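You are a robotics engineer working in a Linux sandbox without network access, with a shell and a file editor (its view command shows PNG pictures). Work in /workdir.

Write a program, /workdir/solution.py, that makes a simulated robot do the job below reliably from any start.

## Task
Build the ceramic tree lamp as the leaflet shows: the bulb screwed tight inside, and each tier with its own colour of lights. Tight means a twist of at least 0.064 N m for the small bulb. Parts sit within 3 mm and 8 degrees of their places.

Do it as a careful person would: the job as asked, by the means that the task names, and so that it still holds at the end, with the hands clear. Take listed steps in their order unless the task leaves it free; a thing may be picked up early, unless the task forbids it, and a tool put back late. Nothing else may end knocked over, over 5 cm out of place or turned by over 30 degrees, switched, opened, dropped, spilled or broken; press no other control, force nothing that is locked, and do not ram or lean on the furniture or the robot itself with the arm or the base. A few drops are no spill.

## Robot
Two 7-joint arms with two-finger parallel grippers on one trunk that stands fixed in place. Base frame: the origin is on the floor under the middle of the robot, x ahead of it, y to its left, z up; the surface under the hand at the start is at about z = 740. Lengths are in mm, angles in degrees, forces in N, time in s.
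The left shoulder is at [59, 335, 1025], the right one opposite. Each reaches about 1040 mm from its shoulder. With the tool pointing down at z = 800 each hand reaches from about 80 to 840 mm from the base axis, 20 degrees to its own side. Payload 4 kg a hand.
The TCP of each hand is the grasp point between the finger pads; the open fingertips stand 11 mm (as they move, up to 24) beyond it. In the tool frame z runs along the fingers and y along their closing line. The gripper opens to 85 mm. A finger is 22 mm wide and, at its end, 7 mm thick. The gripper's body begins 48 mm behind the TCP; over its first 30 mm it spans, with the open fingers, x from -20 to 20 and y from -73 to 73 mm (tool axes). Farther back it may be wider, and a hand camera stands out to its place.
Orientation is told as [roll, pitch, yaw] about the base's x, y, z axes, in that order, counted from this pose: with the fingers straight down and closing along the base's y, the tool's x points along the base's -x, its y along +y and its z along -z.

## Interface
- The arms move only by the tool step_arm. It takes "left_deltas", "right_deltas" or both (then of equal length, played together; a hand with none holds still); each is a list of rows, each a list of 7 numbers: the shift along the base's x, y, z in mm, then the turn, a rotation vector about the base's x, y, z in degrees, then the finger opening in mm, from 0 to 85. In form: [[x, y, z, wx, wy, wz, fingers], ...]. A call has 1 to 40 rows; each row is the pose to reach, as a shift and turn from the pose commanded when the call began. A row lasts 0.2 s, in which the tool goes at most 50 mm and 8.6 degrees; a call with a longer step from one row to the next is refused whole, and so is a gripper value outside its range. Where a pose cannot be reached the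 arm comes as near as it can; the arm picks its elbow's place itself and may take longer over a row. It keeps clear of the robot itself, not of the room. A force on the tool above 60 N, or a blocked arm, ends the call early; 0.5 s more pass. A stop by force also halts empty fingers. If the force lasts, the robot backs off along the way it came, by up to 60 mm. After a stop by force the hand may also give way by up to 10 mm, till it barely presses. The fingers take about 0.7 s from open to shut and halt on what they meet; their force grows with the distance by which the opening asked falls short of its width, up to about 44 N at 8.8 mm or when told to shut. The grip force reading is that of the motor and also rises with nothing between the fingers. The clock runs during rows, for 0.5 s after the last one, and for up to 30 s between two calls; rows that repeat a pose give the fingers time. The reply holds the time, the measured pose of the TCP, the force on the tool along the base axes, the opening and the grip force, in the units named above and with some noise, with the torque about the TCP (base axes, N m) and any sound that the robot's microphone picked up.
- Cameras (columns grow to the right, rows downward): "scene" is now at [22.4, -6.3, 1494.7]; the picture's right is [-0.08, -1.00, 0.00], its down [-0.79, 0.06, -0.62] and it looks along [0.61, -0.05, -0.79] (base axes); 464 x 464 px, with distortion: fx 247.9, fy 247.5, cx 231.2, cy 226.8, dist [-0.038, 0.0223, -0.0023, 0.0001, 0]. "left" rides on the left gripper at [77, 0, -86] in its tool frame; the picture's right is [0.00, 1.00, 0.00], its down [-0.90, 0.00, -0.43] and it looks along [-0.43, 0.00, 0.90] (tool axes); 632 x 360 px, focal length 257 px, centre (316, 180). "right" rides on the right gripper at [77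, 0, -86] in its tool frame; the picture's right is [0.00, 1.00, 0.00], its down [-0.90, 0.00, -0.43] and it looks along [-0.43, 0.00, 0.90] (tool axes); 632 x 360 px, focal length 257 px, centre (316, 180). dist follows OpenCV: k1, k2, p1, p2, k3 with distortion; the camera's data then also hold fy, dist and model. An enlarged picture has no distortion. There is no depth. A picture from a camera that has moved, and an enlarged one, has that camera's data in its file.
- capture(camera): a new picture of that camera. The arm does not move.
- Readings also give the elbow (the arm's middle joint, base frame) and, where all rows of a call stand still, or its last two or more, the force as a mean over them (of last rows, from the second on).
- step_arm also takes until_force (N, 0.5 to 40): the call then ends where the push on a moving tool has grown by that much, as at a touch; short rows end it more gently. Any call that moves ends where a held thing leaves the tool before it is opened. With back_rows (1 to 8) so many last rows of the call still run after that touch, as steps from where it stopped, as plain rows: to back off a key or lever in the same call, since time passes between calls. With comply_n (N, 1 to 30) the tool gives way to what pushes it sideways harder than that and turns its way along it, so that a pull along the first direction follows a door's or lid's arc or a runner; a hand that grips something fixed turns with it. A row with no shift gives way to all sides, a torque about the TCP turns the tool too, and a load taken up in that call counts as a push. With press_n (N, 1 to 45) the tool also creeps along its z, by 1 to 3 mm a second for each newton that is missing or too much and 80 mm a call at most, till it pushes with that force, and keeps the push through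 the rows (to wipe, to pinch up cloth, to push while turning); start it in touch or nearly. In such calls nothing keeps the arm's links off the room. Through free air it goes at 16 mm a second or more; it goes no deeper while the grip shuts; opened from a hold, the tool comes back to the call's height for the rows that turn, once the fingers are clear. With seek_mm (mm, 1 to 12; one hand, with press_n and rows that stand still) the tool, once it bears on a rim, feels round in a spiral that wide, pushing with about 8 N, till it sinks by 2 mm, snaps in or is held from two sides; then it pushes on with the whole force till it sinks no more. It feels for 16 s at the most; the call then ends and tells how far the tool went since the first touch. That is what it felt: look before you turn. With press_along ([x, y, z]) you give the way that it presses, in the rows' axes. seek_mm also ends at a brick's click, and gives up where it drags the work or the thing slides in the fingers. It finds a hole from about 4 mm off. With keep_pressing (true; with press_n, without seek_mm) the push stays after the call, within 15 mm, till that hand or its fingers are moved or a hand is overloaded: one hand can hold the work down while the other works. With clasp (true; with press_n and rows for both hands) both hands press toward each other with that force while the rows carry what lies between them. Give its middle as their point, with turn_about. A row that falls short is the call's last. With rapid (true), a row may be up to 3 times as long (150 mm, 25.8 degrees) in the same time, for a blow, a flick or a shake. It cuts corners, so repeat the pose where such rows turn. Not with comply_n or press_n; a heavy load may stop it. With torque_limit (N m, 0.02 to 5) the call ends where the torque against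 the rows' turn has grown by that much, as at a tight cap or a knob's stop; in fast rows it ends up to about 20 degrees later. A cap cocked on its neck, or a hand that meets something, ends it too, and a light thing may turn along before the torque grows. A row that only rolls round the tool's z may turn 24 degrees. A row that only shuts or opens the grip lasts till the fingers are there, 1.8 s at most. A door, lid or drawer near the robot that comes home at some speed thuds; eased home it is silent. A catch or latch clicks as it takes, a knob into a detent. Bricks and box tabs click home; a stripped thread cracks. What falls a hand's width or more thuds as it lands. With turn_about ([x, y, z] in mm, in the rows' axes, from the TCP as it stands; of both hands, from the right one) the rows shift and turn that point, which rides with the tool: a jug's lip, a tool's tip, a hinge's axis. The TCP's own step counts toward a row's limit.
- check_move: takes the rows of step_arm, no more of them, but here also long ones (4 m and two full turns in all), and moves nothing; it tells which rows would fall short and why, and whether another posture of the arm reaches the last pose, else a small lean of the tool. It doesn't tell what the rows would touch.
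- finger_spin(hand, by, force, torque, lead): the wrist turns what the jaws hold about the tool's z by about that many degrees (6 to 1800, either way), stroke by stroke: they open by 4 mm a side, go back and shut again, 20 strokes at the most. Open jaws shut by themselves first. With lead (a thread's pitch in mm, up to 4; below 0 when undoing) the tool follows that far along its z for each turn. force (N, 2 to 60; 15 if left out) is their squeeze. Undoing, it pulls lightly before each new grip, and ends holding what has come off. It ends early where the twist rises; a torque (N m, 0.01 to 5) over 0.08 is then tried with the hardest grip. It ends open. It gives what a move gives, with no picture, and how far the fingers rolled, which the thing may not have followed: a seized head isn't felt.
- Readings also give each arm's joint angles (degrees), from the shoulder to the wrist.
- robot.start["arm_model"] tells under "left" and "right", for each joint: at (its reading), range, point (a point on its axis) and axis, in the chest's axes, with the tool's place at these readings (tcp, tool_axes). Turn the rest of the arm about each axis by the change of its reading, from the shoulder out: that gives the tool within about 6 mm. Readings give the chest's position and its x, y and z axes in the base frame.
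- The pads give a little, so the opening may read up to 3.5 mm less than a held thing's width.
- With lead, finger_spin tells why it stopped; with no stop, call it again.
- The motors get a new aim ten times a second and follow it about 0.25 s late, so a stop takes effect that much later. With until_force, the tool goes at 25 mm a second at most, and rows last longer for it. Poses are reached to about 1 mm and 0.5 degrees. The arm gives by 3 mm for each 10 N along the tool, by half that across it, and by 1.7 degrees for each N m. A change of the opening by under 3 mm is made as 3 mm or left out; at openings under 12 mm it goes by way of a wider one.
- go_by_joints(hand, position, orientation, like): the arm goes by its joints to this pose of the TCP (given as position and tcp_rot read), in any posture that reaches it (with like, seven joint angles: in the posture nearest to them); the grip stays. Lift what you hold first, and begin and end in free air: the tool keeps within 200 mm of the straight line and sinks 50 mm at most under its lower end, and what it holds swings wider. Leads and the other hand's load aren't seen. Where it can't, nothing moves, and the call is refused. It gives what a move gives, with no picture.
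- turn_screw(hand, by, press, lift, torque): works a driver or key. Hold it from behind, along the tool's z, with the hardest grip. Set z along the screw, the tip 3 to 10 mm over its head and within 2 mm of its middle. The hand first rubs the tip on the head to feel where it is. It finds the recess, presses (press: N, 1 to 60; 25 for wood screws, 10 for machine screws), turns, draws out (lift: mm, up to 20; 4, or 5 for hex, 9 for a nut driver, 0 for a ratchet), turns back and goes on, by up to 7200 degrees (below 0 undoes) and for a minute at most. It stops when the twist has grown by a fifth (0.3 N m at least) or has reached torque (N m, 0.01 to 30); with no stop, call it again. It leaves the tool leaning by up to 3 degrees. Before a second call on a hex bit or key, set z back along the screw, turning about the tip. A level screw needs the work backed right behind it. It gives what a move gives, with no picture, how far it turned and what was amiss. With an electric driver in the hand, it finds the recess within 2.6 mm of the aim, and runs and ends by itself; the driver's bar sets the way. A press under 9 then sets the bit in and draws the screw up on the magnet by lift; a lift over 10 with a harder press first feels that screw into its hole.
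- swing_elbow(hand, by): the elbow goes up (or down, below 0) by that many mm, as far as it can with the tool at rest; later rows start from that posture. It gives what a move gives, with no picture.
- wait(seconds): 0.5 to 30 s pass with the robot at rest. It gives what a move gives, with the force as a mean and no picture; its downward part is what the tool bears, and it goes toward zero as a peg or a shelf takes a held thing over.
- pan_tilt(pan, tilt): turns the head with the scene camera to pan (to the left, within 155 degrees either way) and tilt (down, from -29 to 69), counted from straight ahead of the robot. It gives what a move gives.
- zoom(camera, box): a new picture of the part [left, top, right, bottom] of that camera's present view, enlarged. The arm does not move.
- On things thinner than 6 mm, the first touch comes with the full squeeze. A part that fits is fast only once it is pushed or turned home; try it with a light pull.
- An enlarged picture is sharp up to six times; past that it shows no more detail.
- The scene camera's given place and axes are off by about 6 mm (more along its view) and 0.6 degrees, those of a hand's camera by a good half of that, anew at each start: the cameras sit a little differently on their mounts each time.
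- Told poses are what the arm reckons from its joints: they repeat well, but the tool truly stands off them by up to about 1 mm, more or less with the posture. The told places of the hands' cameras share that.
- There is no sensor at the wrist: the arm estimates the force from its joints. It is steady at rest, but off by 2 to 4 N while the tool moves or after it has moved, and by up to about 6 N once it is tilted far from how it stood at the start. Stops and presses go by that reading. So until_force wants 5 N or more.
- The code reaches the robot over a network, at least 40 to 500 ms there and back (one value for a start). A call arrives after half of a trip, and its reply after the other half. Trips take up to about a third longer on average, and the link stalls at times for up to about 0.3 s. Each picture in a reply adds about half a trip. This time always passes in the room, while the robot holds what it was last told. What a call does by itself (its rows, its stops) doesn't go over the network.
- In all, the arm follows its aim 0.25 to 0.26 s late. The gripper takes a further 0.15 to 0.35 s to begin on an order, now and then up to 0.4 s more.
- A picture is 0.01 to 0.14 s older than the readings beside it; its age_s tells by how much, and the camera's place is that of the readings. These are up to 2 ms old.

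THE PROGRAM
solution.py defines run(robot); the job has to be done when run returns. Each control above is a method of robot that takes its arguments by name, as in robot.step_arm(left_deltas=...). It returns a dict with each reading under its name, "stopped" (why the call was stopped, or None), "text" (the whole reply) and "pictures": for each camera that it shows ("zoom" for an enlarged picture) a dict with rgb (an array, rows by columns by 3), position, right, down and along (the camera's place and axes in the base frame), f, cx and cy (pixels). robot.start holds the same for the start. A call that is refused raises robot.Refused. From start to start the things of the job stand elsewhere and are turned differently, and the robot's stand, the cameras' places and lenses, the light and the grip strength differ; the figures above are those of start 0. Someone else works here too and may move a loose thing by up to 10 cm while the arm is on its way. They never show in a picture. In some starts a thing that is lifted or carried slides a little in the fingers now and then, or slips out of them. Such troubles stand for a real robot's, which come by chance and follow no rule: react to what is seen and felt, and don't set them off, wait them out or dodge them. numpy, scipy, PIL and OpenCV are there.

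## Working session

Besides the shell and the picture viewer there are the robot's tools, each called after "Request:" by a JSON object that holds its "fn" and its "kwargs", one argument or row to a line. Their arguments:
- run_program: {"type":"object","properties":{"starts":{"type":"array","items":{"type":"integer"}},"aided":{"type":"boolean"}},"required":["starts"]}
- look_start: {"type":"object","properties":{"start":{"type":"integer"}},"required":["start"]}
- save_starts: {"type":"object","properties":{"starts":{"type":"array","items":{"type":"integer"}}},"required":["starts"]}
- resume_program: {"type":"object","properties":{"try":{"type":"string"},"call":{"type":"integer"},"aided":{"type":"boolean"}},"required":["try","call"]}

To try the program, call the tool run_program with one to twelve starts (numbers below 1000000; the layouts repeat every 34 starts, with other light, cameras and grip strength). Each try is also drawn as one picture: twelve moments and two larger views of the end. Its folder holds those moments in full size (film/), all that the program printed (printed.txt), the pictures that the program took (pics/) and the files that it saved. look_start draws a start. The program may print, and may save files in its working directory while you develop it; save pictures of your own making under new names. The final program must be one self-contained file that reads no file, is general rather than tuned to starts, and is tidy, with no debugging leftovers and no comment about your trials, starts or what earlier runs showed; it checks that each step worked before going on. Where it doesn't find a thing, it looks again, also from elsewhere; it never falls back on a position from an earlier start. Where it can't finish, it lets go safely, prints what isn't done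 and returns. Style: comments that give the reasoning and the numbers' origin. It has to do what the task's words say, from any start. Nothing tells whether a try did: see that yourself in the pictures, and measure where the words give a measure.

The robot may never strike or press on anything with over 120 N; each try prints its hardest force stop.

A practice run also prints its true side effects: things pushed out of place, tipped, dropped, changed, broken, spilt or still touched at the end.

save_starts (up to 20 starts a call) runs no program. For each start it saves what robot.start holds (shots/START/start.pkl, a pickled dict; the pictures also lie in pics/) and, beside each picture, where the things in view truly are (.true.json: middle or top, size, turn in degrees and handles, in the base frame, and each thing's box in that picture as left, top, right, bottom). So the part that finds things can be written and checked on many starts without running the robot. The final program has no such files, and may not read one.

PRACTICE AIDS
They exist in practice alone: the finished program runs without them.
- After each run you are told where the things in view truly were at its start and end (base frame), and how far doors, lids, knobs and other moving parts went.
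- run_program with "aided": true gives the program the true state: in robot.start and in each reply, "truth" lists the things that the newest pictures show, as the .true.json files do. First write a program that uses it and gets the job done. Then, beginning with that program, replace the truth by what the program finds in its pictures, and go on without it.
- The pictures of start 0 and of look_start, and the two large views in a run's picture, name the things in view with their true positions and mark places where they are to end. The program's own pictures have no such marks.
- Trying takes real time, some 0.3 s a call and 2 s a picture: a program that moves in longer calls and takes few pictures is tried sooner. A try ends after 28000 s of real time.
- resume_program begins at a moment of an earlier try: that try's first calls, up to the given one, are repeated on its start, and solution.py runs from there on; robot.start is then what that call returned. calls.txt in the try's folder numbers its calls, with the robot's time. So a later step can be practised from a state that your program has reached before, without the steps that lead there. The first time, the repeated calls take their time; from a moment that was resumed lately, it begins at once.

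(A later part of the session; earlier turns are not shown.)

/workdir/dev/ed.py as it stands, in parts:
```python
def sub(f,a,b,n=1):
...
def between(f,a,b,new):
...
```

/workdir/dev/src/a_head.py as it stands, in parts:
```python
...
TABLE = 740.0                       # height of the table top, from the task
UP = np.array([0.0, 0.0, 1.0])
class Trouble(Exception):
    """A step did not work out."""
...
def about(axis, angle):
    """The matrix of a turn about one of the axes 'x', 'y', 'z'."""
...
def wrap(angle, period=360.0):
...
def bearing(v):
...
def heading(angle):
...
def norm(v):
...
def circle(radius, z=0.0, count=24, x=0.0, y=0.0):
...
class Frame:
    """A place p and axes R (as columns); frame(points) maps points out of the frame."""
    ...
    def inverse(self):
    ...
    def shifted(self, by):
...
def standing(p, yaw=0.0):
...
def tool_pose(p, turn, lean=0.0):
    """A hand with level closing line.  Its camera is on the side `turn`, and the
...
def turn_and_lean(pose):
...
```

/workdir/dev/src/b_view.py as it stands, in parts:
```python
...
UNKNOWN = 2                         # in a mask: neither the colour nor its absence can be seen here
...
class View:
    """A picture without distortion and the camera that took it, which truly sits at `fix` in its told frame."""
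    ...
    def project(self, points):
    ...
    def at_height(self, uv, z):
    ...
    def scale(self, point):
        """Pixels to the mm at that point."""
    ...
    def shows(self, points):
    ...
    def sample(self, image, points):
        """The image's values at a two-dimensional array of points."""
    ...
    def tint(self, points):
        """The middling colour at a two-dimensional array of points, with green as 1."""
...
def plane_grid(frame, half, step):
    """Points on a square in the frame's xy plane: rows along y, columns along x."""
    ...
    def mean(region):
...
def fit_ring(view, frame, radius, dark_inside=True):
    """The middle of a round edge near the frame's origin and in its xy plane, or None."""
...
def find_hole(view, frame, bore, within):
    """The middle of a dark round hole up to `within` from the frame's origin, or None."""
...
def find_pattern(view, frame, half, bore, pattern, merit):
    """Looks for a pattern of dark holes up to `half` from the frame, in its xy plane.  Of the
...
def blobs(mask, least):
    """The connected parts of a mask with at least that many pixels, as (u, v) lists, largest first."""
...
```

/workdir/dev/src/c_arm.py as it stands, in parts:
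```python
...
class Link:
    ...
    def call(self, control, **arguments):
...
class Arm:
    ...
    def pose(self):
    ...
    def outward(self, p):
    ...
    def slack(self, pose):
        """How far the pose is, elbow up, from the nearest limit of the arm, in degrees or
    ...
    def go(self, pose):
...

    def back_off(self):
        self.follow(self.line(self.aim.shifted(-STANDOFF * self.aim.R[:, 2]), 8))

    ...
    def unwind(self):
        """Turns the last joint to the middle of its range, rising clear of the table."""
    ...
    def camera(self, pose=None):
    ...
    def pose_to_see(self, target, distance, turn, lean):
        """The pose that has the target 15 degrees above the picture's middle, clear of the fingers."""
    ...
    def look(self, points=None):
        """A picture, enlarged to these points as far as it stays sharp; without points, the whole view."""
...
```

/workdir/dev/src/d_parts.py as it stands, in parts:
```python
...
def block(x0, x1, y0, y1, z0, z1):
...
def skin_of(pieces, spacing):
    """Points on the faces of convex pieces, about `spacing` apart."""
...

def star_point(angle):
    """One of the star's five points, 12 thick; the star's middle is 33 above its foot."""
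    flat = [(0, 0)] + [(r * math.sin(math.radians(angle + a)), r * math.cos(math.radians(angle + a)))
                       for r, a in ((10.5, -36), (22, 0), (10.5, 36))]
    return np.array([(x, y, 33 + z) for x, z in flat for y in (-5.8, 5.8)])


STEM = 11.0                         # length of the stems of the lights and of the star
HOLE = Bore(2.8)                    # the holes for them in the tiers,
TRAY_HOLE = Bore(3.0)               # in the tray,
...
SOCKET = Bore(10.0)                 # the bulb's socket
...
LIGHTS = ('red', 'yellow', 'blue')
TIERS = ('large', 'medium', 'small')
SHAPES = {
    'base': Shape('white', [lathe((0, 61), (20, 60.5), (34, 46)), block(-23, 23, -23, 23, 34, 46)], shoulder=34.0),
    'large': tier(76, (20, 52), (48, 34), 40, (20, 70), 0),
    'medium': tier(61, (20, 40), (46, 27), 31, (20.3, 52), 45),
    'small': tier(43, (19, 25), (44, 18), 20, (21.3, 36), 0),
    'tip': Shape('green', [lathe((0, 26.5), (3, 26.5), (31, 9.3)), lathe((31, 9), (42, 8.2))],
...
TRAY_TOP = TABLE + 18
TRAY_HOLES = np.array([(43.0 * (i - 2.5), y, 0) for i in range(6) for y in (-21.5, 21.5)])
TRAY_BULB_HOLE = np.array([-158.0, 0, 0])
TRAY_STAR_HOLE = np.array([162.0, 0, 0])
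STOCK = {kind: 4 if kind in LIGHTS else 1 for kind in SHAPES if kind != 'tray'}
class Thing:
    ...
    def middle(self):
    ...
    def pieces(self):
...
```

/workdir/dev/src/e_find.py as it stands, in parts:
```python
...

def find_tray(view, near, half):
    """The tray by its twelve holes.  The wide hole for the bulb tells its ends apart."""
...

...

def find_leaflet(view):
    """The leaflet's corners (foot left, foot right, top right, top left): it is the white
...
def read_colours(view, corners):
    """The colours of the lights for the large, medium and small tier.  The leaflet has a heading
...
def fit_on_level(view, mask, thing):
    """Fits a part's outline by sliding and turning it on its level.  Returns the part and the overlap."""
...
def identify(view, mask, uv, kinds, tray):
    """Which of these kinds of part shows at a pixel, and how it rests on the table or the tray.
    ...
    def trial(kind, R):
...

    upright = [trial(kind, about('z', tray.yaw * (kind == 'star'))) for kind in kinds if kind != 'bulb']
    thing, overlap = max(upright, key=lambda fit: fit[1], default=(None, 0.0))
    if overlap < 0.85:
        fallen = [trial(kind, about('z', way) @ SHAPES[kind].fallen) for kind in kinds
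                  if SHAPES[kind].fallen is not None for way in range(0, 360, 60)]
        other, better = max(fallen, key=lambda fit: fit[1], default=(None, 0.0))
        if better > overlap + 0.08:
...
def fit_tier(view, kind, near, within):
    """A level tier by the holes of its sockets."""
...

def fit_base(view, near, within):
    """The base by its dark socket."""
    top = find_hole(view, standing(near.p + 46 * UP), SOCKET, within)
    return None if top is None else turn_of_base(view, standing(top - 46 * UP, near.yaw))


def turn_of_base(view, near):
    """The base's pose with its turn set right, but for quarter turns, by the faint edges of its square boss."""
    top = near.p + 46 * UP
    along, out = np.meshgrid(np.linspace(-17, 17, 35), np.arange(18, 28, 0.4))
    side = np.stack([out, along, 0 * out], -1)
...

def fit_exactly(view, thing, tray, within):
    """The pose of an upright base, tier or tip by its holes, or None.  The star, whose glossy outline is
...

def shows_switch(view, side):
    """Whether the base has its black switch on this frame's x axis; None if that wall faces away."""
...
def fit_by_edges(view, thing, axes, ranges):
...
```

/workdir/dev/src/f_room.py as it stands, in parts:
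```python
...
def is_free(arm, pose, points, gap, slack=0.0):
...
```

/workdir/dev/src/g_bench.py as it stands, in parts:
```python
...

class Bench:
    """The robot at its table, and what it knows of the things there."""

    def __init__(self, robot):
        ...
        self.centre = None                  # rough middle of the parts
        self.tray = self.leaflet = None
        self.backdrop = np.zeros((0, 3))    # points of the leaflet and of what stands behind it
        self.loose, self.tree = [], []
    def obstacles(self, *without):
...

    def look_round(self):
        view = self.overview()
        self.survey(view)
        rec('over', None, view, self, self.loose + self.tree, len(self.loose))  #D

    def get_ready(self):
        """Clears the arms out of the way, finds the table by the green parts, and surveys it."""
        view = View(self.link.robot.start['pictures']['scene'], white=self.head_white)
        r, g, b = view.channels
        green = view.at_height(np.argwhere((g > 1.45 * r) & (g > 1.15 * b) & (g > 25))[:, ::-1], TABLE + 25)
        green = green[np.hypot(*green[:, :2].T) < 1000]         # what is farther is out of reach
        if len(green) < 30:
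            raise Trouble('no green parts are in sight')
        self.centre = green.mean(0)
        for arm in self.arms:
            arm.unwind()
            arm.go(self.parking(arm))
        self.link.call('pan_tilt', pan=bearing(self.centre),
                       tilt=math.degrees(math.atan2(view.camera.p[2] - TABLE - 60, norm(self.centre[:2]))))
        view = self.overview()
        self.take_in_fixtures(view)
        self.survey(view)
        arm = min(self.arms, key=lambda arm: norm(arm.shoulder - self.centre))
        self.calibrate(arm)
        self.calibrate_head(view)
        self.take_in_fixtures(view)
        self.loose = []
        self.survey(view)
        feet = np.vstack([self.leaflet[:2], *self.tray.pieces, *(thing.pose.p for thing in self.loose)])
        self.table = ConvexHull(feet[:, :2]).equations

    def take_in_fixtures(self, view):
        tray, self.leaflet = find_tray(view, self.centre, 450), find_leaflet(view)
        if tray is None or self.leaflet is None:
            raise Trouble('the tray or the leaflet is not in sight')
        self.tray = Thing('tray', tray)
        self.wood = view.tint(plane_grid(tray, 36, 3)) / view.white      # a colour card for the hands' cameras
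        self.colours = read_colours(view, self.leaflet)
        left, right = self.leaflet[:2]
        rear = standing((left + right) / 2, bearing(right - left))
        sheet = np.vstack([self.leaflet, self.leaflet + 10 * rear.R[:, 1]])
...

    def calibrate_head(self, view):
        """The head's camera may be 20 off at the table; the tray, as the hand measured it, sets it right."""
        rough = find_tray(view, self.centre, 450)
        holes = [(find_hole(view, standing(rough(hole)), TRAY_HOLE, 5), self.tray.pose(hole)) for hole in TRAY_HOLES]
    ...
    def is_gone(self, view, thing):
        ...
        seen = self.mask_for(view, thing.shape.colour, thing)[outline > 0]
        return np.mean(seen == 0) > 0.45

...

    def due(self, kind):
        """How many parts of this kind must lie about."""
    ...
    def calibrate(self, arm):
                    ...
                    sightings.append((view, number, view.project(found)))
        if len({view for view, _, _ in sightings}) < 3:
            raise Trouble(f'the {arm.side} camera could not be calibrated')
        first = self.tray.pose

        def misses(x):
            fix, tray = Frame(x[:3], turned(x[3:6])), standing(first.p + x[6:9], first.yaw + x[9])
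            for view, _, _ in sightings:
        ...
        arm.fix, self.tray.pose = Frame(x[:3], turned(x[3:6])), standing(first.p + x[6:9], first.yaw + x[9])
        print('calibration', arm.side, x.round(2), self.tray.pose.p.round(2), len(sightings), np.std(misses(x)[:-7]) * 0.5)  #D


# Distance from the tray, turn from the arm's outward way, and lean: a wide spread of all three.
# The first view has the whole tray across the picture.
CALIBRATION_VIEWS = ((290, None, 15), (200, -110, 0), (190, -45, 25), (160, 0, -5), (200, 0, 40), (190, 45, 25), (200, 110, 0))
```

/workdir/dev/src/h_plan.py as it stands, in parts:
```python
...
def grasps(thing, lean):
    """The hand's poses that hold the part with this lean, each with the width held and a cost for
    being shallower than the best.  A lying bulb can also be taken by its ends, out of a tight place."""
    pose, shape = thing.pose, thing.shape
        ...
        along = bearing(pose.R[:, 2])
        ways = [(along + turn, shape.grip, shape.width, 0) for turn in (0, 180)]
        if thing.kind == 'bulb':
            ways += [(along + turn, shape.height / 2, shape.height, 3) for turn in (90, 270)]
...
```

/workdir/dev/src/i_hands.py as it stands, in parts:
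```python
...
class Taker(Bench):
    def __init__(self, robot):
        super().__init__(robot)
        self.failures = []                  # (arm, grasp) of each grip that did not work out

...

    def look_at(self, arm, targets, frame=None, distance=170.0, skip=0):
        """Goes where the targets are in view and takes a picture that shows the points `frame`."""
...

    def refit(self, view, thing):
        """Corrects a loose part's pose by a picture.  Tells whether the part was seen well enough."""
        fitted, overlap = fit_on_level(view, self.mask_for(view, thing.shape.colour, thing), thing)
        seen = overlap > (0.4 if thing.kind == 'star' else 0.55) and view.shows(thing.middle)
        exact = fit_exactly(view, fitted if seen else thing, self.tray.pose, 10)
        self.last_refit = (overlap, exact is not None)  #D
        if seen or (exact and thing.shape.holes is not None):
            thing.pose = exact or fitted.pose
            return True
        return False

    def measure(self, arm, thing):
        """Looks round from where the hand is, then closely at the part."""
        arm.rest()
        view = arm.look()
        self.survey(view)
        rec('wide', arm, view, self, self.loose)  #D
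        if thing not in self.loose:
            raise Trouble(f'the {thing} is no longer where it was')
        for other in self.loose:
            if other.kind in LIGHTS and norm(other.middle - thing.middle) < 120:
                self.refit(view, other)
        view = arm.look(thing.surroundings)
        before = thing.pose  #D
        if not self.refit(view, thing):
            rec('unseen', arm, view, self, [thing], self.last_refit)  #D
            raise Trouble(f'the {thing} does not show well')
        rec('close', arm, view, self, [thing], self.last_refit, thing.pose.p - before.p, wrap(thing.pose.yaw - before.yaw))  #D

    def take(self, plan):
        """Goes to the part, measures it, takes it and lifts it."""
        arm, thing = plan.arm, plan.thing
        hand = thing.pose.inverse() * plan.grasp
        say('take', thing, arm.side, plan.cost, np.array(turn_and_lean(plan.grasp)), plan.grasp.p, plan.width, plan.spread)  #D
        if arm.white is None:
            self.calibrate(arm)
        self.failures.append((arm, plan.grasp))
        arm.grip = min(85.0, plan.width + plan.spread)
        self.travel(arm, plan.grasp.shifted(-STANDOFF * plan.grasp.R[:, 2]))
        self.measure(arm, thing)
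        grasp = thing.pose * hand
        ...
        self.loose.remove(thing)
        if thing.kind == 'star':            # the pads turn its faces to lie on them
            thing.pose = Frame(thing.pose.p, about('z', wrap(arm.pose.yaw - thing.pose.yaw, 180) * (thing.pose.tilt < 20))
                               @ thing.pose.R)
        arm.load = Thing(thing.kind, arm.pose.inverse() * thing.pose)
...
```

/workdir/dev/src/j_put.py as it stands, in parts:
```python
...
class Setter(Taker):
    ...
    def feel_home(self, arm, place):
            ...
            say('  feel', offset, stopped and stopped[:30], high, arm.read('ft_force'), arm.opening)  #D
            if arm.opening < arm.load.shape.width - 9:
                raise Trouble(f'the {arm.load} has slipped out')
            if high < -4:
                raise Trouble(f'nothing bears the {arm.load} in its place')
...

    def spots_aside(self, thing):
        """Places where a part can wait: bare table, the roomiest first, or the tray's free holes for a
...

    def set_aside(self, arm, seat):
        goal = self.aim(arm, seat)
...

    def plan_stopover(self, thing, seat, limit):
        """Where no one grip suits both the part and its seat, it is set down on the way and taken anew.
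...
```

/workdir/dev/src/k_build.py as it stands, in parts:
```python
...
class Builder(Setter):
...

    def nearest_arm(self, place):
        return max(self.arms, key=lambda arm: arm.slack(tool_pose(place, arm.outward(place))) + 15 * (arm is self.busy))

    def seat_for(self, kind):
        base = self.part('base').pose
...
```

View /workdir/dev/z.png

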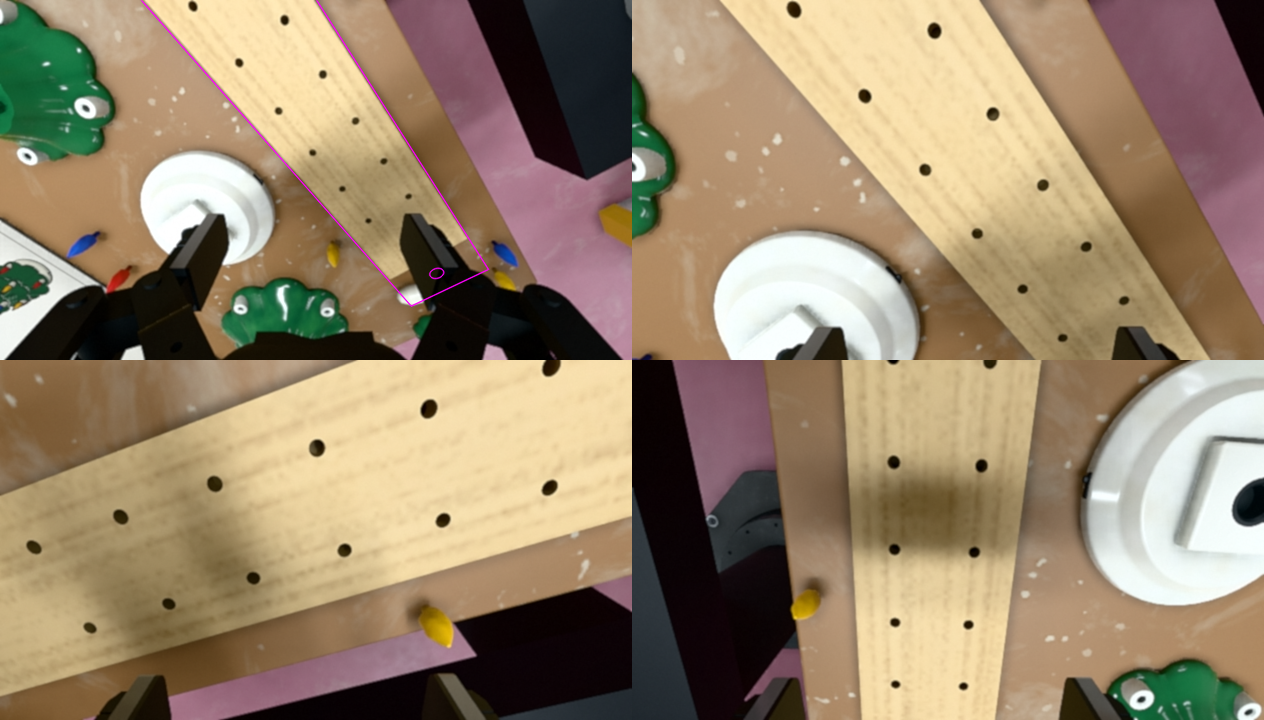

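```bash
cd /workdir/dev; cat > t37.py <<'E'
from v import *
views=[]
for run in ('024_start233','024_start219','023_start9','023_start11','023_start2','023_start1'):
    for v in recs(run,['wide','close','hover','mouth2','gripped']):
        tr=v.B.tray.pose; t=Thing('star',standing(tr(TRAY_STAR_HOLE)-STEM*UP,tr.yaw))
        if v.shows(t.skin).mean()>.85 and v.scale(t.middle)>2 and not (run=='024_start233' and v.n>116): views.append((v.scale(t.middle),v,t))
views.sort(key=lambda x:-x[0]); print([(round(s,1),v.run,v.n) for s,v,t in views][:14])
ims=[]
for s,v,t in views[:10]:
    p,f=fit_by_edges(v,t,t.pose.R,[(-2.1,2.1),(-2.1,2.1),(0,0),(0,0),(0,0),(-2,2)]); print(v.run,v.n,t.pose.inverse()(p.p),round(f,2))
    ims.append(crop(v,overlay(v,Thing('star',p).pieces),t.surroundings,(360,360)))
show(ims,5)
E
python3 t37.py
```

```text
[(np.float64(6.8), '024_start233', 116), (np.float64(2.1), '023_start2', 96), (np.float64(2.1), '024_start233', 19), (np.float64(2.1), '024_start219', 56)]
024_start233 116 [-0.3 -0.3  0. ] 0.54
023_start2 96 [-0.45 -0.98  0.  ] 0.6
024_start233 19 [ 0.75 -2.17  0.  ] 0.64
024_start219 56 [-0.9   0.82  0.  ] 0.55
```

View /workdir/dev/z.png

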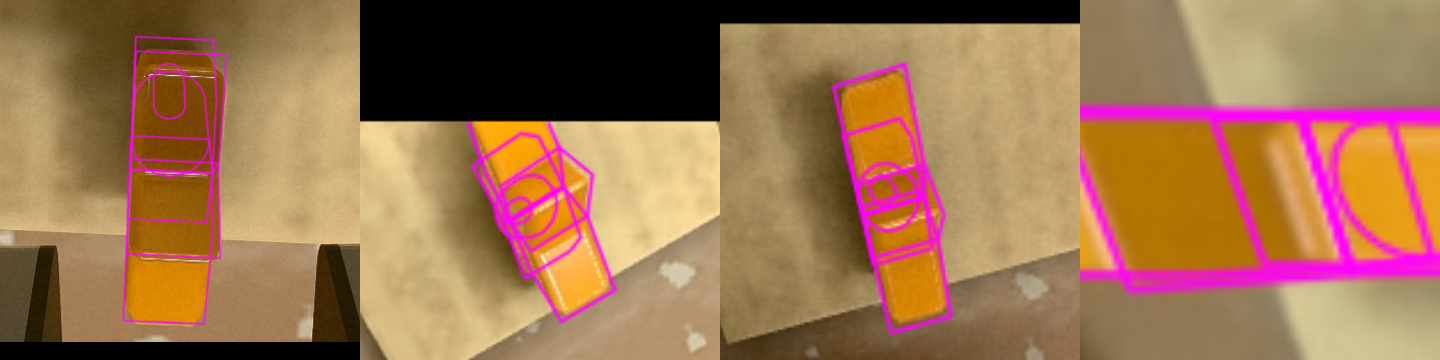

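```bash
cd /workdir/dev; cat > t37.py <<'E'
from v import *
views=[]
for v in recs('024_start233',[116,117,118,121,122]):
    t=v.things[0]; ax=about('z',turn_and_lean(v.hand)[0])
    if v.n==116: t=Thing('star',standing(v.B.tray.pose(TRAY_STAR_HOLE)-STEM*UP,t.pose.yaw))
    elif v.n==122: t=v.B.tree[-1]
    else: t=Thing('star',(v.hand*v.load.pose).shifted(ax@(-4,0,0)))
    views.append((v,t,ax))
for v in recs('024_start219',[115,116]):
    tr=v.B.tray.pose; views.append((v,Thing('star',standing(tr(TRAY_STAR_HOLE)-STEM*UP,tr.yaw)),tr.R))
def pt(angle,R,r,b,c):
    def flat(k): return [(0,0)]+[(q*math.sin(math.radians(angle+a)),q*math.cos(math.radians(angle+a))) for q,a in ((r*k,-36),(R*k,0),(r*k,36))]
    return np.array([(x,s*y,c+z) for k,y in ((1,5.8-b),(1-1.5*b/R,5.8)) for x,z in flat(k) for s in (-1,1)])
S=SHAPES['star']; old=S.pieces[:2]; res=[]
for R,r,b,c in itertools.product((20,20.7,21.4),(10.5,11.5),(0.01,1.2),(33,34)):
    S.pieces=old+[pt(72*i,R,r,b,c) for i in range(5)]; out=[]
    for v,t,ax in views:
        p,f=fit_by_edges(v,t,ax,[(-2.4,2.4),(-2.1,2.1),(0,0),(0,0),(0,0),(0,0)]); out.append((f,(ax.T@(p.p-t.pose.p))[0],p))
    res.append((np.mean([o[0] for o in out]),(R,r,b,c),out))
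res.sort(key=lambda x:-x[0])
for f,k,out in res[:6]: print(round(f,3),k,np.array([o[0] for o in out]),np.array([o[1] for o in out]))
S.pieces=old+[pt(72*i,*res[0][1]) for i in range(5)]
show([crop(v,overlay(v,Thing('star',o[2]).pieces),t.surroundings,(360,460)) for (v,t,_),o in zip(views,res[0][2])],4)
E
python3 t37.py
```

```text
0.668 (20.7, 10.5, 1.2, 34) [0.77 0.67 0.77 0.74 0.75 0.46 0.52] [-0.3  -0.08 -0.    0.08 -1.05  0.15 -0.08]
0.66 (20.7, 11.5, 1.2, 34) [0.77 0.67 0.78 0.75 0.74 0.42 0.49] [-0.3  -0.   -0.07  0.08 -1.05  0.23 -0.08]
0.648 (20.7, 10.5, 1.2, 33) [0.75 0.61 0.75 0.73 0.76 0.45 0.48] [-0.83 -0.83 -0.82 -0.75 -1.57  0.37  0.3 ]
0.645 (20.7, 11.5, 1.2, 33) [0.75 0.63 0.76 0.74 0.76 0.42 0.46] [-0.82 -0.83 -0.82 -0.75 -1.57  0.3   0.3 ]
0.583 (21.4, 10.5, 1.2, 33) [0.7  0.53 0.68 0.6  0.72 0.4  0.46] [-0.82 -0.75 -0.82 -0.6  -1.5   0.68  0.9 ]
0.581 (21.4, 11.5, 1.2, 33) [0.69 0.53 0.67 0.61 0.71 0.4  0.45] [-0.82 -0.75 -0.83 -0.6  -1.5   0.75  0.82]
```

View /workdir/dev/z.png

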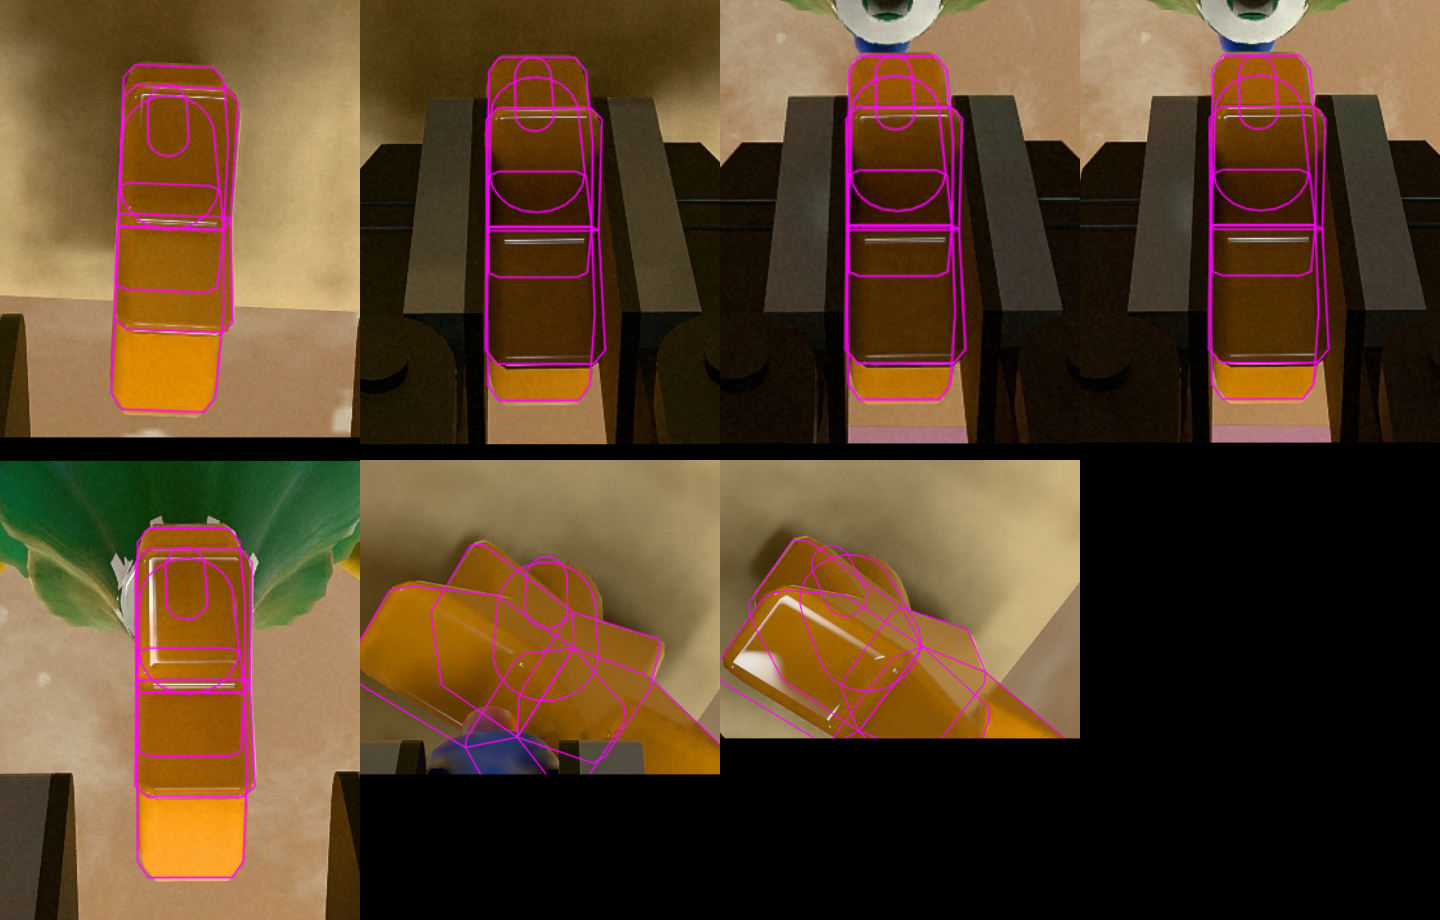

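```bash
cd /workdir/dev; ls ../runs/024_start233 | tr '\n' ' '; cat > t38.py <<'E'
from v import *
import os
NAME={'lamp base':'base','large tree tier':'large','medium tree tier':'medium','small tree tier':'small','tree tip':'tip','star':'star','small bulb':'bulb','red twist light':'red','yellow twist light':'yellow','blue twist light':'blue'}
for d in sorted(glob.glob('/workdir/runs/*/recs.pkl')):
    run=d.split('/')[-2]
    if run<sys.argv[1]: continue
    R=pickle.load(open(d,'rb'))['recs']; first=R[0]; things=[unpack(t) for t in first['loose']+first['tree']]
    T=[t for f in glob.glob(f'/workdir/runs/{run}/pics/000_*.true.json')+glob.glob(f"/workdir/shots/{int(run.split('start')[1])%34}/pics/*.true.json") for t in json.load(open(f))['things'] if t['name'] in NAME]
    out=set()
    for t in T:
        e=min([norm(x.middle[:2]-t['centre'][:2]) for x in things if x.kind==NAME[t['name']]],default=999)
        if e>5: out.add((t['name'],tuple(t['centre']),round(e)))
    print(run,len(things),len({tuple(t['centre']) for t in T}),out)
E
python3 t38.py 021
```

```text
calls.txt cp film film.png log.txt pics printed.txt rec recs.pkl solution.py 022_start3 19 16 set()
022_start9 19 16 {('small bulb', (750.0, -164.0, 751.0), 6)}
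023_start1 19 16 set()
023_start11 19 16 set()
023_start2 19 16 set()
023_start9 19 16 set()
024_start219 19 16 set()
024_start230 19 16 set()
024_start233 19 16 set()
```

```bash
cd /workdir; for f in runs/02[2-4]*/log.txt; do echo $f $(grep "  spin" $f | awk '{print $(5), $(7), substr($0, index($0,$8), 22) ";"}' | tr '\n' ' '); done | cut -c1-330; grep -h "calibration" runs/02[2-4]*/log.txt | cut -c1-120; grep -h "HEARD\|STOP" runs/02[2-4]*/log.txt | cut -c6-100 | sort | uniq -c; grep -h "  spin" runs/024_start233/log.txt
```

```text
runs/022_start3/log.txt -132.4, | right_tcp_rot: [0.4, -; -133.0, | right_tcp_rot: [0.7, 0; -133.7, | right_tcp_rot: [0.6, 0; -133.6, | right_tcp_rot: [0.4, 0;
runs/022_start9/log.txt
runs/023_start1/log.txt 828.3] 360.00 None; 826.2] 360.00 None; 825.2] 171.00 the twist at the wrist; 825.3] 1.00 the twist at the wrist;
runs/023_start11/log.txt 827.7] 360.00 None; 825.0] 360.00 None; 823.8] 156.00 the twist at the wrist; 823.9] 1.00 the twist at the wrist;
runs/023_start2/log.txt 828.2] 360.00 None; 825.7] 360.00 None; 824.5] 143.00 the twist at the wrist; 824.6] 1.00 the twist at the wrist;
runs/023_start9/log.txt 827.7] 360.00 None; 825.0] 360.00 None; 823.7] 152.00 the twist at the wrist; 823.8] 1.00 the twist at the wrist;
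runs/024_start215/log.txt
runs/024_start219/log.txt 826.2] 360.00 None; 824.6] 360.00 None; 823.9] 173.00 the twist at the wrist; 824.0] 1.00 the twist at the wrist;
runs/024_start230/log.txt
runs/024_start233/log.txt 828.2] 360.00 None; 825.5] 360.00 None; 824.1] 164.00 the twist at the wrist; 824.3] 1.00 the twist at the wrist;
calibration right [-3.7  1.9  3.9  0.  -0.1 -0.   1.3  5.2  0.8 -0. ] [588.2 -14.7 758.8] 59 0.10289675955387524
calibration left [-2.   0.1 -0.5 -0.  -0.1 -0.   1.8  2.   0.1 -0. ] [588.6 -15.2 758.1] 59 0.07489894102020027
calibration right [-3.3 -4.   1.8 -0.3  0.2  0.1  2.7  0.4  0.8 -0. ] [517.8 -15.9 758.8] 63 0.08904517913535212
calibration right [-0.2 -2.5 -0.5 -0.1 -0.1  0.5  1.4 -1.8 -0.6 -0.5] [ 553.3 -121.8  757.4] 65 0.14447319019040053
calibration left [ 1.8 -1.3 -5.7 -0.3  0.3 -0.4 -1.3 -2.5 -0.   0.4] [ 554.1 -122.1  758. ] 65 0.18937857556979046
calibration left [-1.5  3.2 -1.6  0.1  0.1 -0.1  2.4  1.2 -0.1  0.2] [326.7 255.3 758. ] 30 0.11309384033863838
calibration right [-1.2  1.6 -2.  -0.5  0.3 -0.  -3.   2.4  0.4  0.1] [588.7 -86.  758.4] 64 0.0825933159566116
calibration left [ 0.7 -0.9  0.3 -0.3 -0.1 -0.4 -0.5 -0.2 -0.1  0.5] [588.5 -86.2 757.9] 64 0.16505556358278184
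calibration right [-3.  -4.   2.1 -0.3  0.1  0.1  2.7  0.3  0.5 -0.1] [517.9 -15.9 758.5] 63 0.08335981085435365
calibration left [ 1.  -1.1 -8.1 -0.2 -0.2 -0.1  1.8 -1.3  0.   0.1] [517.2 -15.2 758. ] 66 0.09983272830075508
calibration left [ 0.3  5.5 -5.4  0.1  0.2  0.   1.6  3.5 -0.   0. ] [327.4 254.3 758. ] 31 0.0534478002329471
calibration right [ 1.4  3.1 -0.4  0.2  0.1  0.1  3.9 -1.4  1.4 -0.3] [588.8  54.9 759.4] 65 0.09160923886439984
calibration left [ 4.4  1.4  2.1  0.2 -0.1  0.  -3.2 -2.2  0.1 -0. ] [587.8  55.8 758.1] 64 0.11538733024158618
calibration right [ 1.6  0.9 -1.8 -0.2 -0.3  0.  -1.2  1.   0.8 -0.1] [590.7  47.8 758.8] 58 0.10427020794344058
calibration left [ 4.2 -0.8 -5.1 -0.   0.1  0.3 -1.6  0.   0.1 -0. ] [589.7  47.9 758.1] 60 0.4001066540647192
calibration right [-3.6 -0.1  1.4 -0.3  0.2  0.1  0.2  3.3  0.9  0.1] [482.9 -51.1 758.9] 58 0.06080613889305025
calibration left [-1.   0.3  7.2  0.  -0.1 -0.  -0.6  2.7 -0.2 -0. ] [483.1 -51.4 757.8] 58 0.3105682806557294
  155   spin [554.3 -166.1 828.2] -161.80 360.00 None
  187   spin [554.8 -165.7 825.5] -162.00 360.00 None
  213   spin [554.8 -165.7 824.1] -101.10 164.00 the twist at the wrist rose to the torque asked for
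  224   spin [554.9 -165.6 824.3] -104.50 1.00 the twist at the wrist rose to the torque asked for
```

```bash
cd /workdir/dev; cat > p.py <<'E'
from ed import *
between('d_parts.py','def star_point','STEM = 11.0','''def star_point(angle):
    """One of the star's five points, with its bevel; the star's middle is 34 above its foot."""
    flat = np.array([r * heading(angle + a)[:2] for r, a in ((0, 0), (10.5, -36), (20.7, 0), (10.5, 36))])
    return np.array([(x, y * side, 34 + z) for size, y in ((1, 4.6), (0.91, 5.8)) for z, x in size * flat for side in (-1, 1)])


''')
# ---- finding
between('e_find.py','def find_tray','def find_leaflet','''def find_tray(view, near):
    """The tray by its twelve holes.  The wide hole for the bulb tells its ends apart."""
    def wide_hole(pose):
        hole, rim = (view.sample(view.pale, pose(TRAY_BULB_HOLE + circle(r))[None]).mean() for r in (4, 14))
        return 3 * max(0.0, 1 - hole / max(rim, 1))

    pose, holes = find_pattern(view, standing((*near[:2], TRAY_TOP)), 450, TRAY_HOLE, TRAY_HOLES, wide_hole)
    return pose if len(holes) >= 5 else None


''')
between('e_find.py','def fit_base','def turn_of_base','''def fit_base(view, near, within):
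    """The base by its dark socket or, with the bulb in that, by its rim."""
    top = find_hole(view, standing(near.p + 46 * UP), SOCKET, within)
    if top is not None:
        return turn_of_base(view, standing(top - 46 * UP, near.yaw))
    rim = fit_ring(view, standing(near.p + 20 * UP), 60.5, dark_inside=False)
    return None if rim is None else turn_of_base(view, standing(rim - 20 * UP, near.yaw))


''')
between('e_find.py','def fit_exactly','def shows_switch','''def fit_exactly(view, thing, within):
    """A part's pose by its holes or else by its edges, or None.  A light's colour is guide enough."""
    if thing.kind in ('bulb', 'star'):
        axes = about('z', bearing(thing.pose.R[:, 2]) if thing.pose.tilt > 20 else thing.pose.yaw)
        pose, fit = fit_by_edges(view, thing, axes, [(-6, 6), (-2.4, 2.4), (0, 0), (0, 0), (0, 0), (-4, 4)])
        return pose if fit > 0.5 else None
    if thing.kind in LIGHTS:
        return None
    if thing.kind in TIERS:
        return fit_tier(view, thing.kind, thing.pose, within)
    return (fit_base if thing.kind == 'base' else fit_tip)(view, thing.pose, within)


''')
sub('e_find.py','''    upright = [trial(kind, about('z', tray.yaw * (kind == 'star'))) for kind in kinds if kind != 'bulb']
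''','''    upright = [trial(kind, about('z', tray.yaw + way)) for kind in kinds if kind != 'bulb'
               for way in ((0, 60, 120) if kind == 'star' else (0,))]
''')
sub('e_find.py','''    thing, overlap = max(upright, key=lambda fit: fit[1], default=(None, 0.0))
    if overlap < 0.85:
''','''    thing, overlap = max(upright, key=lambda fit: fit[1], default=(None, 0.0))
    if thing and thing.kind == 'star' and norm(tray(TRAY_STAR_HOLE) - thing.pose(STEM * UP)) < 10:
        return Thing('star', standing(tray(TRAY_STAR_HOLE) - STEM * UP, thing.pose.yaw)), max(overlap, 0.7)
    if overlap < 0.85:
''')
# ---- bench
between('g_bench.py','    def look_round','    def calibrate_head','''    def look_round(self):
        view = self.overview()
        self.survey(view)
        return view

    def clear_the_view(self):
        """Finds the table by the green parts, and takes the arms out of the way."""
        picture = self.link.robot.start['pictures']['scene']
        for pan in (0, -50, 50, None):
            view = View(picture, white=self.head_white)
            r, g, b = view.channels
            green = view.at_height(np.argwhere((g > 1.45 * r) & (g > 1.15 * b) & (g > 25))[:, ::-1], TABLE + 25)
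            green = green[np.hypot(*green[:, :2].T) < 1000]     # what is farther is out of reach
            if len(green) > 30:
                break
            if pan is None:
                raise Trouble('no green parts are in sight')
            self.link.call('pan_tilt', pan=pan, tilt=45)
            picture = self.link.call('capture', camera='scene')['pictures']['scene']
        self.centre = green.mean(0)
        for arm in self.arms:
            arm.unwind()
            arm.go(self.parking(arm))

    def take_stock(self, aside):
        """Finds all things, with the head turned to the table or by `aside` past it, and calibrates the cameras."""
        self.link.call('pan_tilt', pan=bearing(self.centre) + aside,
                       tilt=math.degrees(math.atan2(HEAD_HEIGHT - TABLE - 60, norm(self.centre[:2]))))
        self.head_fix = Frame()
        view = self.overview()
        self.take_in(view)
        self.calibrate(min(self.arms, key=lambda arm: abs(norm(arm.shoulder - self.tray.pose.p) - 500)))
        self.calibrate_head(view)
        self.take_in(view)
        feet = np.vstack([self.leaflet[:2], *self.tray.pieces, *(thing.pose.p for thing in self.loose)])
        self.table = ConvexHull(feet[:, :2]).equations

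    def take_in(self, view):
        """Takes all things from the head's picture."""
        tray, sheet = find_tray(view, self.centre), find_leaflet(view)
        if tray is None or sheet is None:
            raise Trouble('the tray or the leaflet is not in sight')
        self.tray = Thing('tray', tray)
        self.wood = view.tint(plane_grid(tray, 36, 3)) / view.white      # a colour card for the hands' cameras
        self.colours = read_colours(view, sheet)
        rear = standing(sheet[:2].mean(0), bearing(sheet[1] - sheet[0]))
        self.leaflet = np.vstack([sheet, sheet[:2] + 300 * rear.R[:, 1]])    # it stands like a tent
        # Jars stand behind the leaflet's line, partly hidden: that whole end of the table is kept clear of.
        self.backdrop = np.vstack([skin_of([np.vstack([sheet, sheet + 10 * rear.R[:, 1]])], 12),
                                   rear(skin_of([block(-380, 380, 50, 200, 0, 130)], 20))])
        self.loose = []
        self.survey(view)

''')
sub('g_bench.py','rough = find_tray(view, self.centre, 450)','rough = find_tray(view, self.centre)')
sub('g_bench.py','''class Bench:
''','''HEAD_HEIGHT = 1495.0                # of the scene camera, from the task
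COLOURS = ('green', 'white', *LIGHTS)


class Bench:
''')
sub('g_bench.py','''        self.tray = self.leaflet = None
''','''        self.tray = self.leaflet = self.wood = None
        self.colours = None                 # of the lights, for each tier from the bottom up
        self.table = None                   # the sides of the area that is surely table
''')
between('g_bench.py','        return np.mean(seen == 0) > 0.45','    def due(','''        return np.mean(seen == 0) > 0.7

    def strangers(self, view, colour, kinds):
        """The parts that explain those patches of a colour which no known part does, the best fits first."""
        mask, found = self.mask_for(view, colour), []
        for blob in blobs(np.uint8(mask == 1), 20):
            middle = view.at_height(blob.mean(0), TABLE + 20)
            area = len(blob) / view.scale(middle) ** 2
            x, y, _ = self.tray.pose.inverse()(middle)
            if {'green': 700, 'white': 350}.get(colour, 70) < area < 25000 and abs(x) < 450 and -200 < y < 380:
                fitting = [kind for kind in kinds if SHAPES[kind].colour == colour
                           and 0.3 < area / (SHAPES[kind].radius * SHAPES[kind].height) < 7]
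                alone = np.where(mask == UNKNOWN, mask, 0)
                alone[blob[:, 1], blob[:, 0]] = 1
                thing, overlap = identify(view, alone, blob.mean(0), fitting, self.tray.pose)
                if overlap > 0.55 and view.shows(thing.skin).mean() > 0.7:
                    found.append((overlap, thing))
        return [thing for _, thing in sorted(found, key=lambda fit: -fit[0])]

    def discover(self, view):
        """Adds the missing parts that a picture shows."""
        for colour in COLOURS:
            for thing in self.strangers(view, colour, [kind for kind in STOCK if self.missing(kind)]):
                if self.missing(thing.kind):
                    if thing.shape.holes is not None or thing.kind in ('base', 'bulb'):
                        thing.pose = fit_exactly(view, thing, 15) or thing.pose
                    self.loose.append(thing)

    def survey(self, view):
        """Lists the loose parts anew.  Those that don't show stay as they were, unless their place is plainly empty."""
        known, self.loose = self.loose, [thing for thing in self.loose if thing.pose.p[2] > TRAY_TOP + 10]
        self.discover(view)
        for thing in known:
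            found = any(other.kind == thing.kind and norm(other.middle - thing.middle) < 20 for other in self.loose)
            if self.missing(thing.kind) and not found and not self.is_gone(view, thing):
                self.loose.append(thing)
        rec('over', None, view, self, self.loose + self.tree, len(self.loose))  #D

''')
between('g_bench.py','    def due(','        if len({view','''    def missing(self, kind):
        """How many parts of this kind are not accounted for."""
        loads = [arm.load for arm in self.arms if arm.load]
        return STOCK[kind] - sum(thing.kind == kind for thing in (*self.loose, *self.tree, *loads))

    # ---- the hands' cameras

    def calibration_poses(self, arm):
        """Seven poses from which the hand sees the tray, as unlike as can be.  The first shows the most of it."""
        def holes_seen(pose):
            seen = arm.camera(pose).inverse()(holes)
            return np.all(np.abs(seen[:, :2] / seen[:, 2:] + (0, 0.2)) < (1.05, 0.38), axis=1).sum()

        holes, points, out = self.tray.pose(TRAY_HOLES), self.obstacles(), arm.outward(self.tray.pose.p)
        poses = [arm.pose_to_see(self.tray.pose((x, 0, 0)), distance, out + turn, lean) for distance in (200, 160, 280)
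                 for lean in (15, 0, 35, -20) for turn in range(-120, 121, 30) for x in (0, -60, 60)]
        poses = [pose for pose in poses if holes_seen(pose) >= 7 and is_free(arm, pose, points, 25, slack=5)]
        chosen = sorted(poses, key=holes_seen, reverse=True)[:1]
        while 0 < len(chosen) < 7:
            chosen.append(max(poses, key=lambda pose: min(
                norm(pose.R - other.R) + norm(pose.R[:, 2] - other.R[:, 2]) + norm(pose.p - other.p) / 200 for other in chosen)))
        return chosen[:1] + sorted(chosen[1:], key=lambda pose: wrap(turn_and_lean(pose)[0] - out))

    def calibrate(self, arm):
        """Finds where the hand's camera truly sits, by looking at the tray's holes from several sides."""
        rough, white, sightings = self.tray.pose, None, []
        for pose in self.calibration_poses(arm):
            try:
                self.travel(arm, pose)
            except NoWay:
                continue
            arm.rest()
            view = arm.look(rough(TRAY_HOLES * 1.2))
            seen, holes = find_pattern(view, rough, 170, TRAY_HOLE, TRAY_HOLES,
                                       lambda trial: 1 - norm(trial.p - rough.p) / 20 - norm(trial.R - rough.R) * 5)
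            if len(holes) >= 4 and norm(seen.p - rough.p) < 40:
                sightings += [(view, number, view.project(hole)) for number, hole in holes.items()]
                if white is None:
                    rough, white = seen, view.tint(plane_grid(seen, 36, 3)) / self.wood
''')
sub('g_bench.py','''        first = self.tray.pose

''','''
''')
sub('g_bench.py','standing(first.p + x[6:9], first.yaw + x[9])','standing(rough.p + x[6:9], rough.yaw + x[9])',2)
sub('g_bench.py',"        print('calibration'","        arm.white = white\n        print('calibration'")
between('g_bench.py','''

# Distance from the tray''',None,'''
''')
# ---- plans
sub('h_plan.py','''A lying bulb can also be taken by its ends, out of a tight place."""''','''A lying bulb can also be taken by its ends, out of a tight place,
    and a lying star only by its two side points."""''')
sub('h_plan.py','''        ways = [(along + turn, shape.grip, shape.width, 0) for turn in (0, 180)]
''','''        height, width = (40.4, 40.0) if thing.kind == 'star' else (shape.grip, shape.width)
        ways = [(along + turn, height, width, 0) for turn in (0, 180)]
''')
# ---- taking
between('i_hands.py','    def refit(','    def take(','''    def refit(self, view, thing):
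        """Corrects a loose part's pose by a picture.  Tells whether the part was seen well enough."""
        fitted, overlap = fit_on_level(view, self.mask_for(view, thing.shape.colour, thing), thing)
        seen = overlap > 0.55 and view.shows(fitted.middle)
        exact = fit_exactly(view, fitted if seen else thing, 10)
        self.last_refit = (overlap, exact is not None)  #D
        if seen or exact:
            thing.pose = exact or fitted.pose
        return bool(seen or exact)

    def measure(self, arm, thing):
        """Looks at the part's neighbours, then closely at the part.  Any of them may have been moved."""
        arm.rest()
        view = arm.look()
        for other in self.loose:
            if other.kind in LIGHTS and norm(other.middle - thing.middle) < 120:
                self.refit(view, other)
        rec('wide', arm, view, self, self.loose)  #D
        if not self.failures[:-1] and any(norm(other.middle - thing.middle) < 70 + other.shape.radius
                                          for colour in ('green', *LIGHTS) for other in self.strangers(view, colour, STOCK)):
            raise Trouble(f'something has been moved near the {thing}')
        view = arm.look(thing.surroundings)
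        before = thing.pose  #D
        if not self.refit(view, thing):
            rec('unseen', arm, view, self, [thing], self.last_refit)  #D
            self.loose.remove(thing)
            raise Trouble(f'the {thing} is not where it was')
        rec('close', arm, view, self, [thing], self.last_refit, thing.pose.p - before.p, wrap(thing.pose.yaw - before.yaw))  #D

    def search(self, kind):
        """Looks from above with a hand where the head can't see: first behind the lamp, then all round."""
        middle = self.tree[0].pose.p if self.tree else self.centre
        for far, way in itertools.product((140, 280), (0, 60, -60, 120, -120, 180)):
            spot = middle + far * heading(bearing(middle) + way)
            if self.missing(kind) and np.all(self.table[:, :2] @ spot[:2] + self.table[:, 2] < 40):
                with contextlib.suppress(NoWay):
                    view = self.look_at(self.nearest_arm(spot + 100 * UP), spot[None], spot + circle(160), distance=250)
                    self.discover(view)
                    rec('search', self.busy, view, self, self.loose, len(self.loose))  #D

''')
sub('i_hands.py','''    def look_at(self''','''    def nearest_arm(self, place):
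        return max(self.arms, key=lambda arm: arm.slack(tool_pose(place, arm.outward(place))) + 15 * (arm is self.busy))

    def look_at(self''')
sub('i_hands.py',"(arm, grasp) of each grip that did not work out","(arm, grasp) of the grips that failed in the present step")
sub('i_hands.py',"        if arm.opening < arm.load.shape.width - 9:\n            raise Trouble(f'the {arm.load} has slipped out')\n","        arm.check_grip()\n")
sub('j_put.py',"            if arm.opening < arm.load.shape.width - 9:\n                raise Trouble(f'the {arm.load} has slipped out')\n","            arm.check_grip()\n")
sub('c_arm.py','''    def back_off(self):''','''    def check_grip(self):
        if self.load and self.opening < self.load.shape.width - 9:
            lost, self.load = self.load, None
            raise Trouble(f'the {lost} has slipped out')

    def back_off(self):''')
sub('i_hands.py',"            thing.pose = Frame(thing.pose.p, about('z', wrap(arm.pose.yaw - thing.pose.yaw, 180) * (thing.pose.tilt < 20))\n                               @ thing.pose.R)","            thing.pose = standing(thing.pose.p, arm.pose.yaw)")
sub('i_hands.py',"        if thing.kind == 'star':            # the pads turn","        if thing.kind == 'star' and thing.pose.tilt < 20:       # the pads turn")
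# ---- setting down
between('j_put.py','    def spots_aside','    def set_aside','''    def seats_aside(self, thing, lying):
        """Where a part can wait, the roomiest places first: on bare table between the other things,
        or in the tray's free holes if it is to stand on its stem."""
        shape, points = thing.shape, self.obstacles(thing, self.tray)
        on_stem = shape.fallen is not None and not lying
        if on_stem:
            spots = self.tray.pose(np.vstack([TRAY_HOLES, TRAY_STAR_HOLE]))
            least, apart = shape.radius + 8, 40
        else:
            points = np.vstack([points, self.tray.skin])
            spots = plane_grid(standing(self.tray.pose((0, 120, TABLE - TRAY_TOP))), 400, 12).reshape(-1, 3)
            spots = spots[np.all(spots[:, :2] @ self.table[:, :2].T + self.table[:, 2] < -15, axis=1)]
            least, apart = max(shape.radius, shape.height / 2) + 12, 60
        room = KDTree(points[points[:, 2] < TABLE + 80, :2]).query(spots[:, :2])[0]
        far = np.min([np.linalg.norm(spots - arm.shoulder, axis=1) for arm in self.arms], axis=0)
        chosen = []
        for i in np.argsort(0.15 * np.abs(far - 560) - np.minimum(room, 90)):
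            if room[i] > least and len(chosen) < 6 and all(norm(spots[i] - spot) > apart for spot in chosen):
                chosen.append(spots[i])
        if on_stem:
            return [Seat(upright_at([spot - STEM * UP], self.tray.pose.yaw), mouth=(STEM, TRAY_HOLE)) for spot in chosen]
        rest = Frame()
        if lying:                           # a round part keeps the side up that is up now
            R = thing.pose.R
            R = about('z', -bearing(R[:, 2])) @ R if abs(thing.pose.tilt - 90) < 20 else shape.fallen
            rest = Frame(-(np.vstack(shape.pieces) @ R[2]).min() * UP - R[:, 2] * shape.height / 2, R)
        return [Seat([frame * rest for frame in upright_at([spot])]) for spot in chosen]

''')
between('j_put.py','    def plan_stopover',None,'''    def put_away(self, arm):
        """Sets the load down wherever that can be done in the present grip."""
        for lying in {'bulb': [True], 'star': [False, True], **dict.fromkeys(LIGHTS, [False, True])}.get(arm.load.kind, [False]):
            for seat in self.seats_aside(arm.held, lying):
                with contextlib.suppress(NoWay):
                    return self.set_aside(arm, seat)
        raise Trouble(f'there is no place to set the {arm.load} down')

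    def plan_stopover(self, thing, seat, limit):
        """Where no one grip suits both the part and its seat, it is set down on the way and taken anew.
        Returns the plan for the first move and its seat, if either move costs less than the limit."""
        points, known, lying = self.obstacles(thing), {}, thing.pose.tilt > 20
        for aside in self.seats_aside(thing, lying):
            costs = []
            for pose in aside.poses[:24 if lying else 24 // thing.shape.sides]:
                onward = plan_move(self.arms, self.fee, Thing(thing.kind, pose), seat, points,
                                   min(limit, min(costs, default=math.inf) + 1.5), known)
                costs.append(onward.cost if onward else math.inf)
            good = [pose for pose, cost in zip(aside.poses, itertools.cycle(costs)) if cost < min(costs) + 1.5]
            aside = aside._replace(poses=good)
            plan = plan_move(self.arms, self.fee, thing, aside, points, limit) if good else None
            if plan:
                return plan, aside
        return None

    def bring(self, kind, seat, lying):
        """Takes one of the standing or lying parts of this kind in a grip that suits the seat.  Returns the arm."""
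        for _ in range(3):
            things = [thing for thing in self.loose if thing.kind == kind and (thing.pose.tilt > 20) == lying]
            best = None
            for thing in sorted(things, key=lambda thing: norm(thing.middle - seat.poses[0].p)):
                best = plan_move(self.arms, self.fee, thing, seat, self.obstacles(thing),
                                 best.cost if best else math.inf) or best
            # Turning a part upright costs about 7 at best.  A stopover has to be plainly better.
            limit = best.cost - 2.5 if best else math.inf
            ways = (self.plan_stopover(thing, seat, limit) for thing in things if limit > 4 + 5 * lying)
            stopover = next(filter(None, ways), None)
            if stopover:
                say('stopover; direct', best and best.cost)  #D
                self.take(stopover[0])
                self.set_aside(stopover[0].arm, stopover[1])
            elif best:
                self.take(best)
                return best.arm
            else:
                break
        raise Trouble(f'no hand can bring the {Thing(kind, None)} to its place')

    def fetch(self, kind, seat):
        """Takes a part of this kind for the seat.  Returns the arm.  Fallen lights and a
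        fallen star are first stood up in the tray, where there is room for a leaning hand."""
        if all(thing.kind != kind for thing in self.loose):
            self.search(kind)
        things = [thing for thing in self.loose if thing.kind == kind]
        if not things:
            raise Trouble(f'no {Thing(kind, None)} is in sight')
        if kind != 'bulb' and all(thing.pose.tilt > 20 for thing in things):
            holes = self.seats_aside(things[0], lying=False)
            holes = holes[0]._replace(poses=[pose for hole in holes[:3] for pose in hole.poses])
            self.set_aside(self.bring(kind, holes, lying=True), holes)
        return self.bring(kind, seat, lying=kind == 'bulb')
''')
E
python3 p.py
```

```text
(no output)
```

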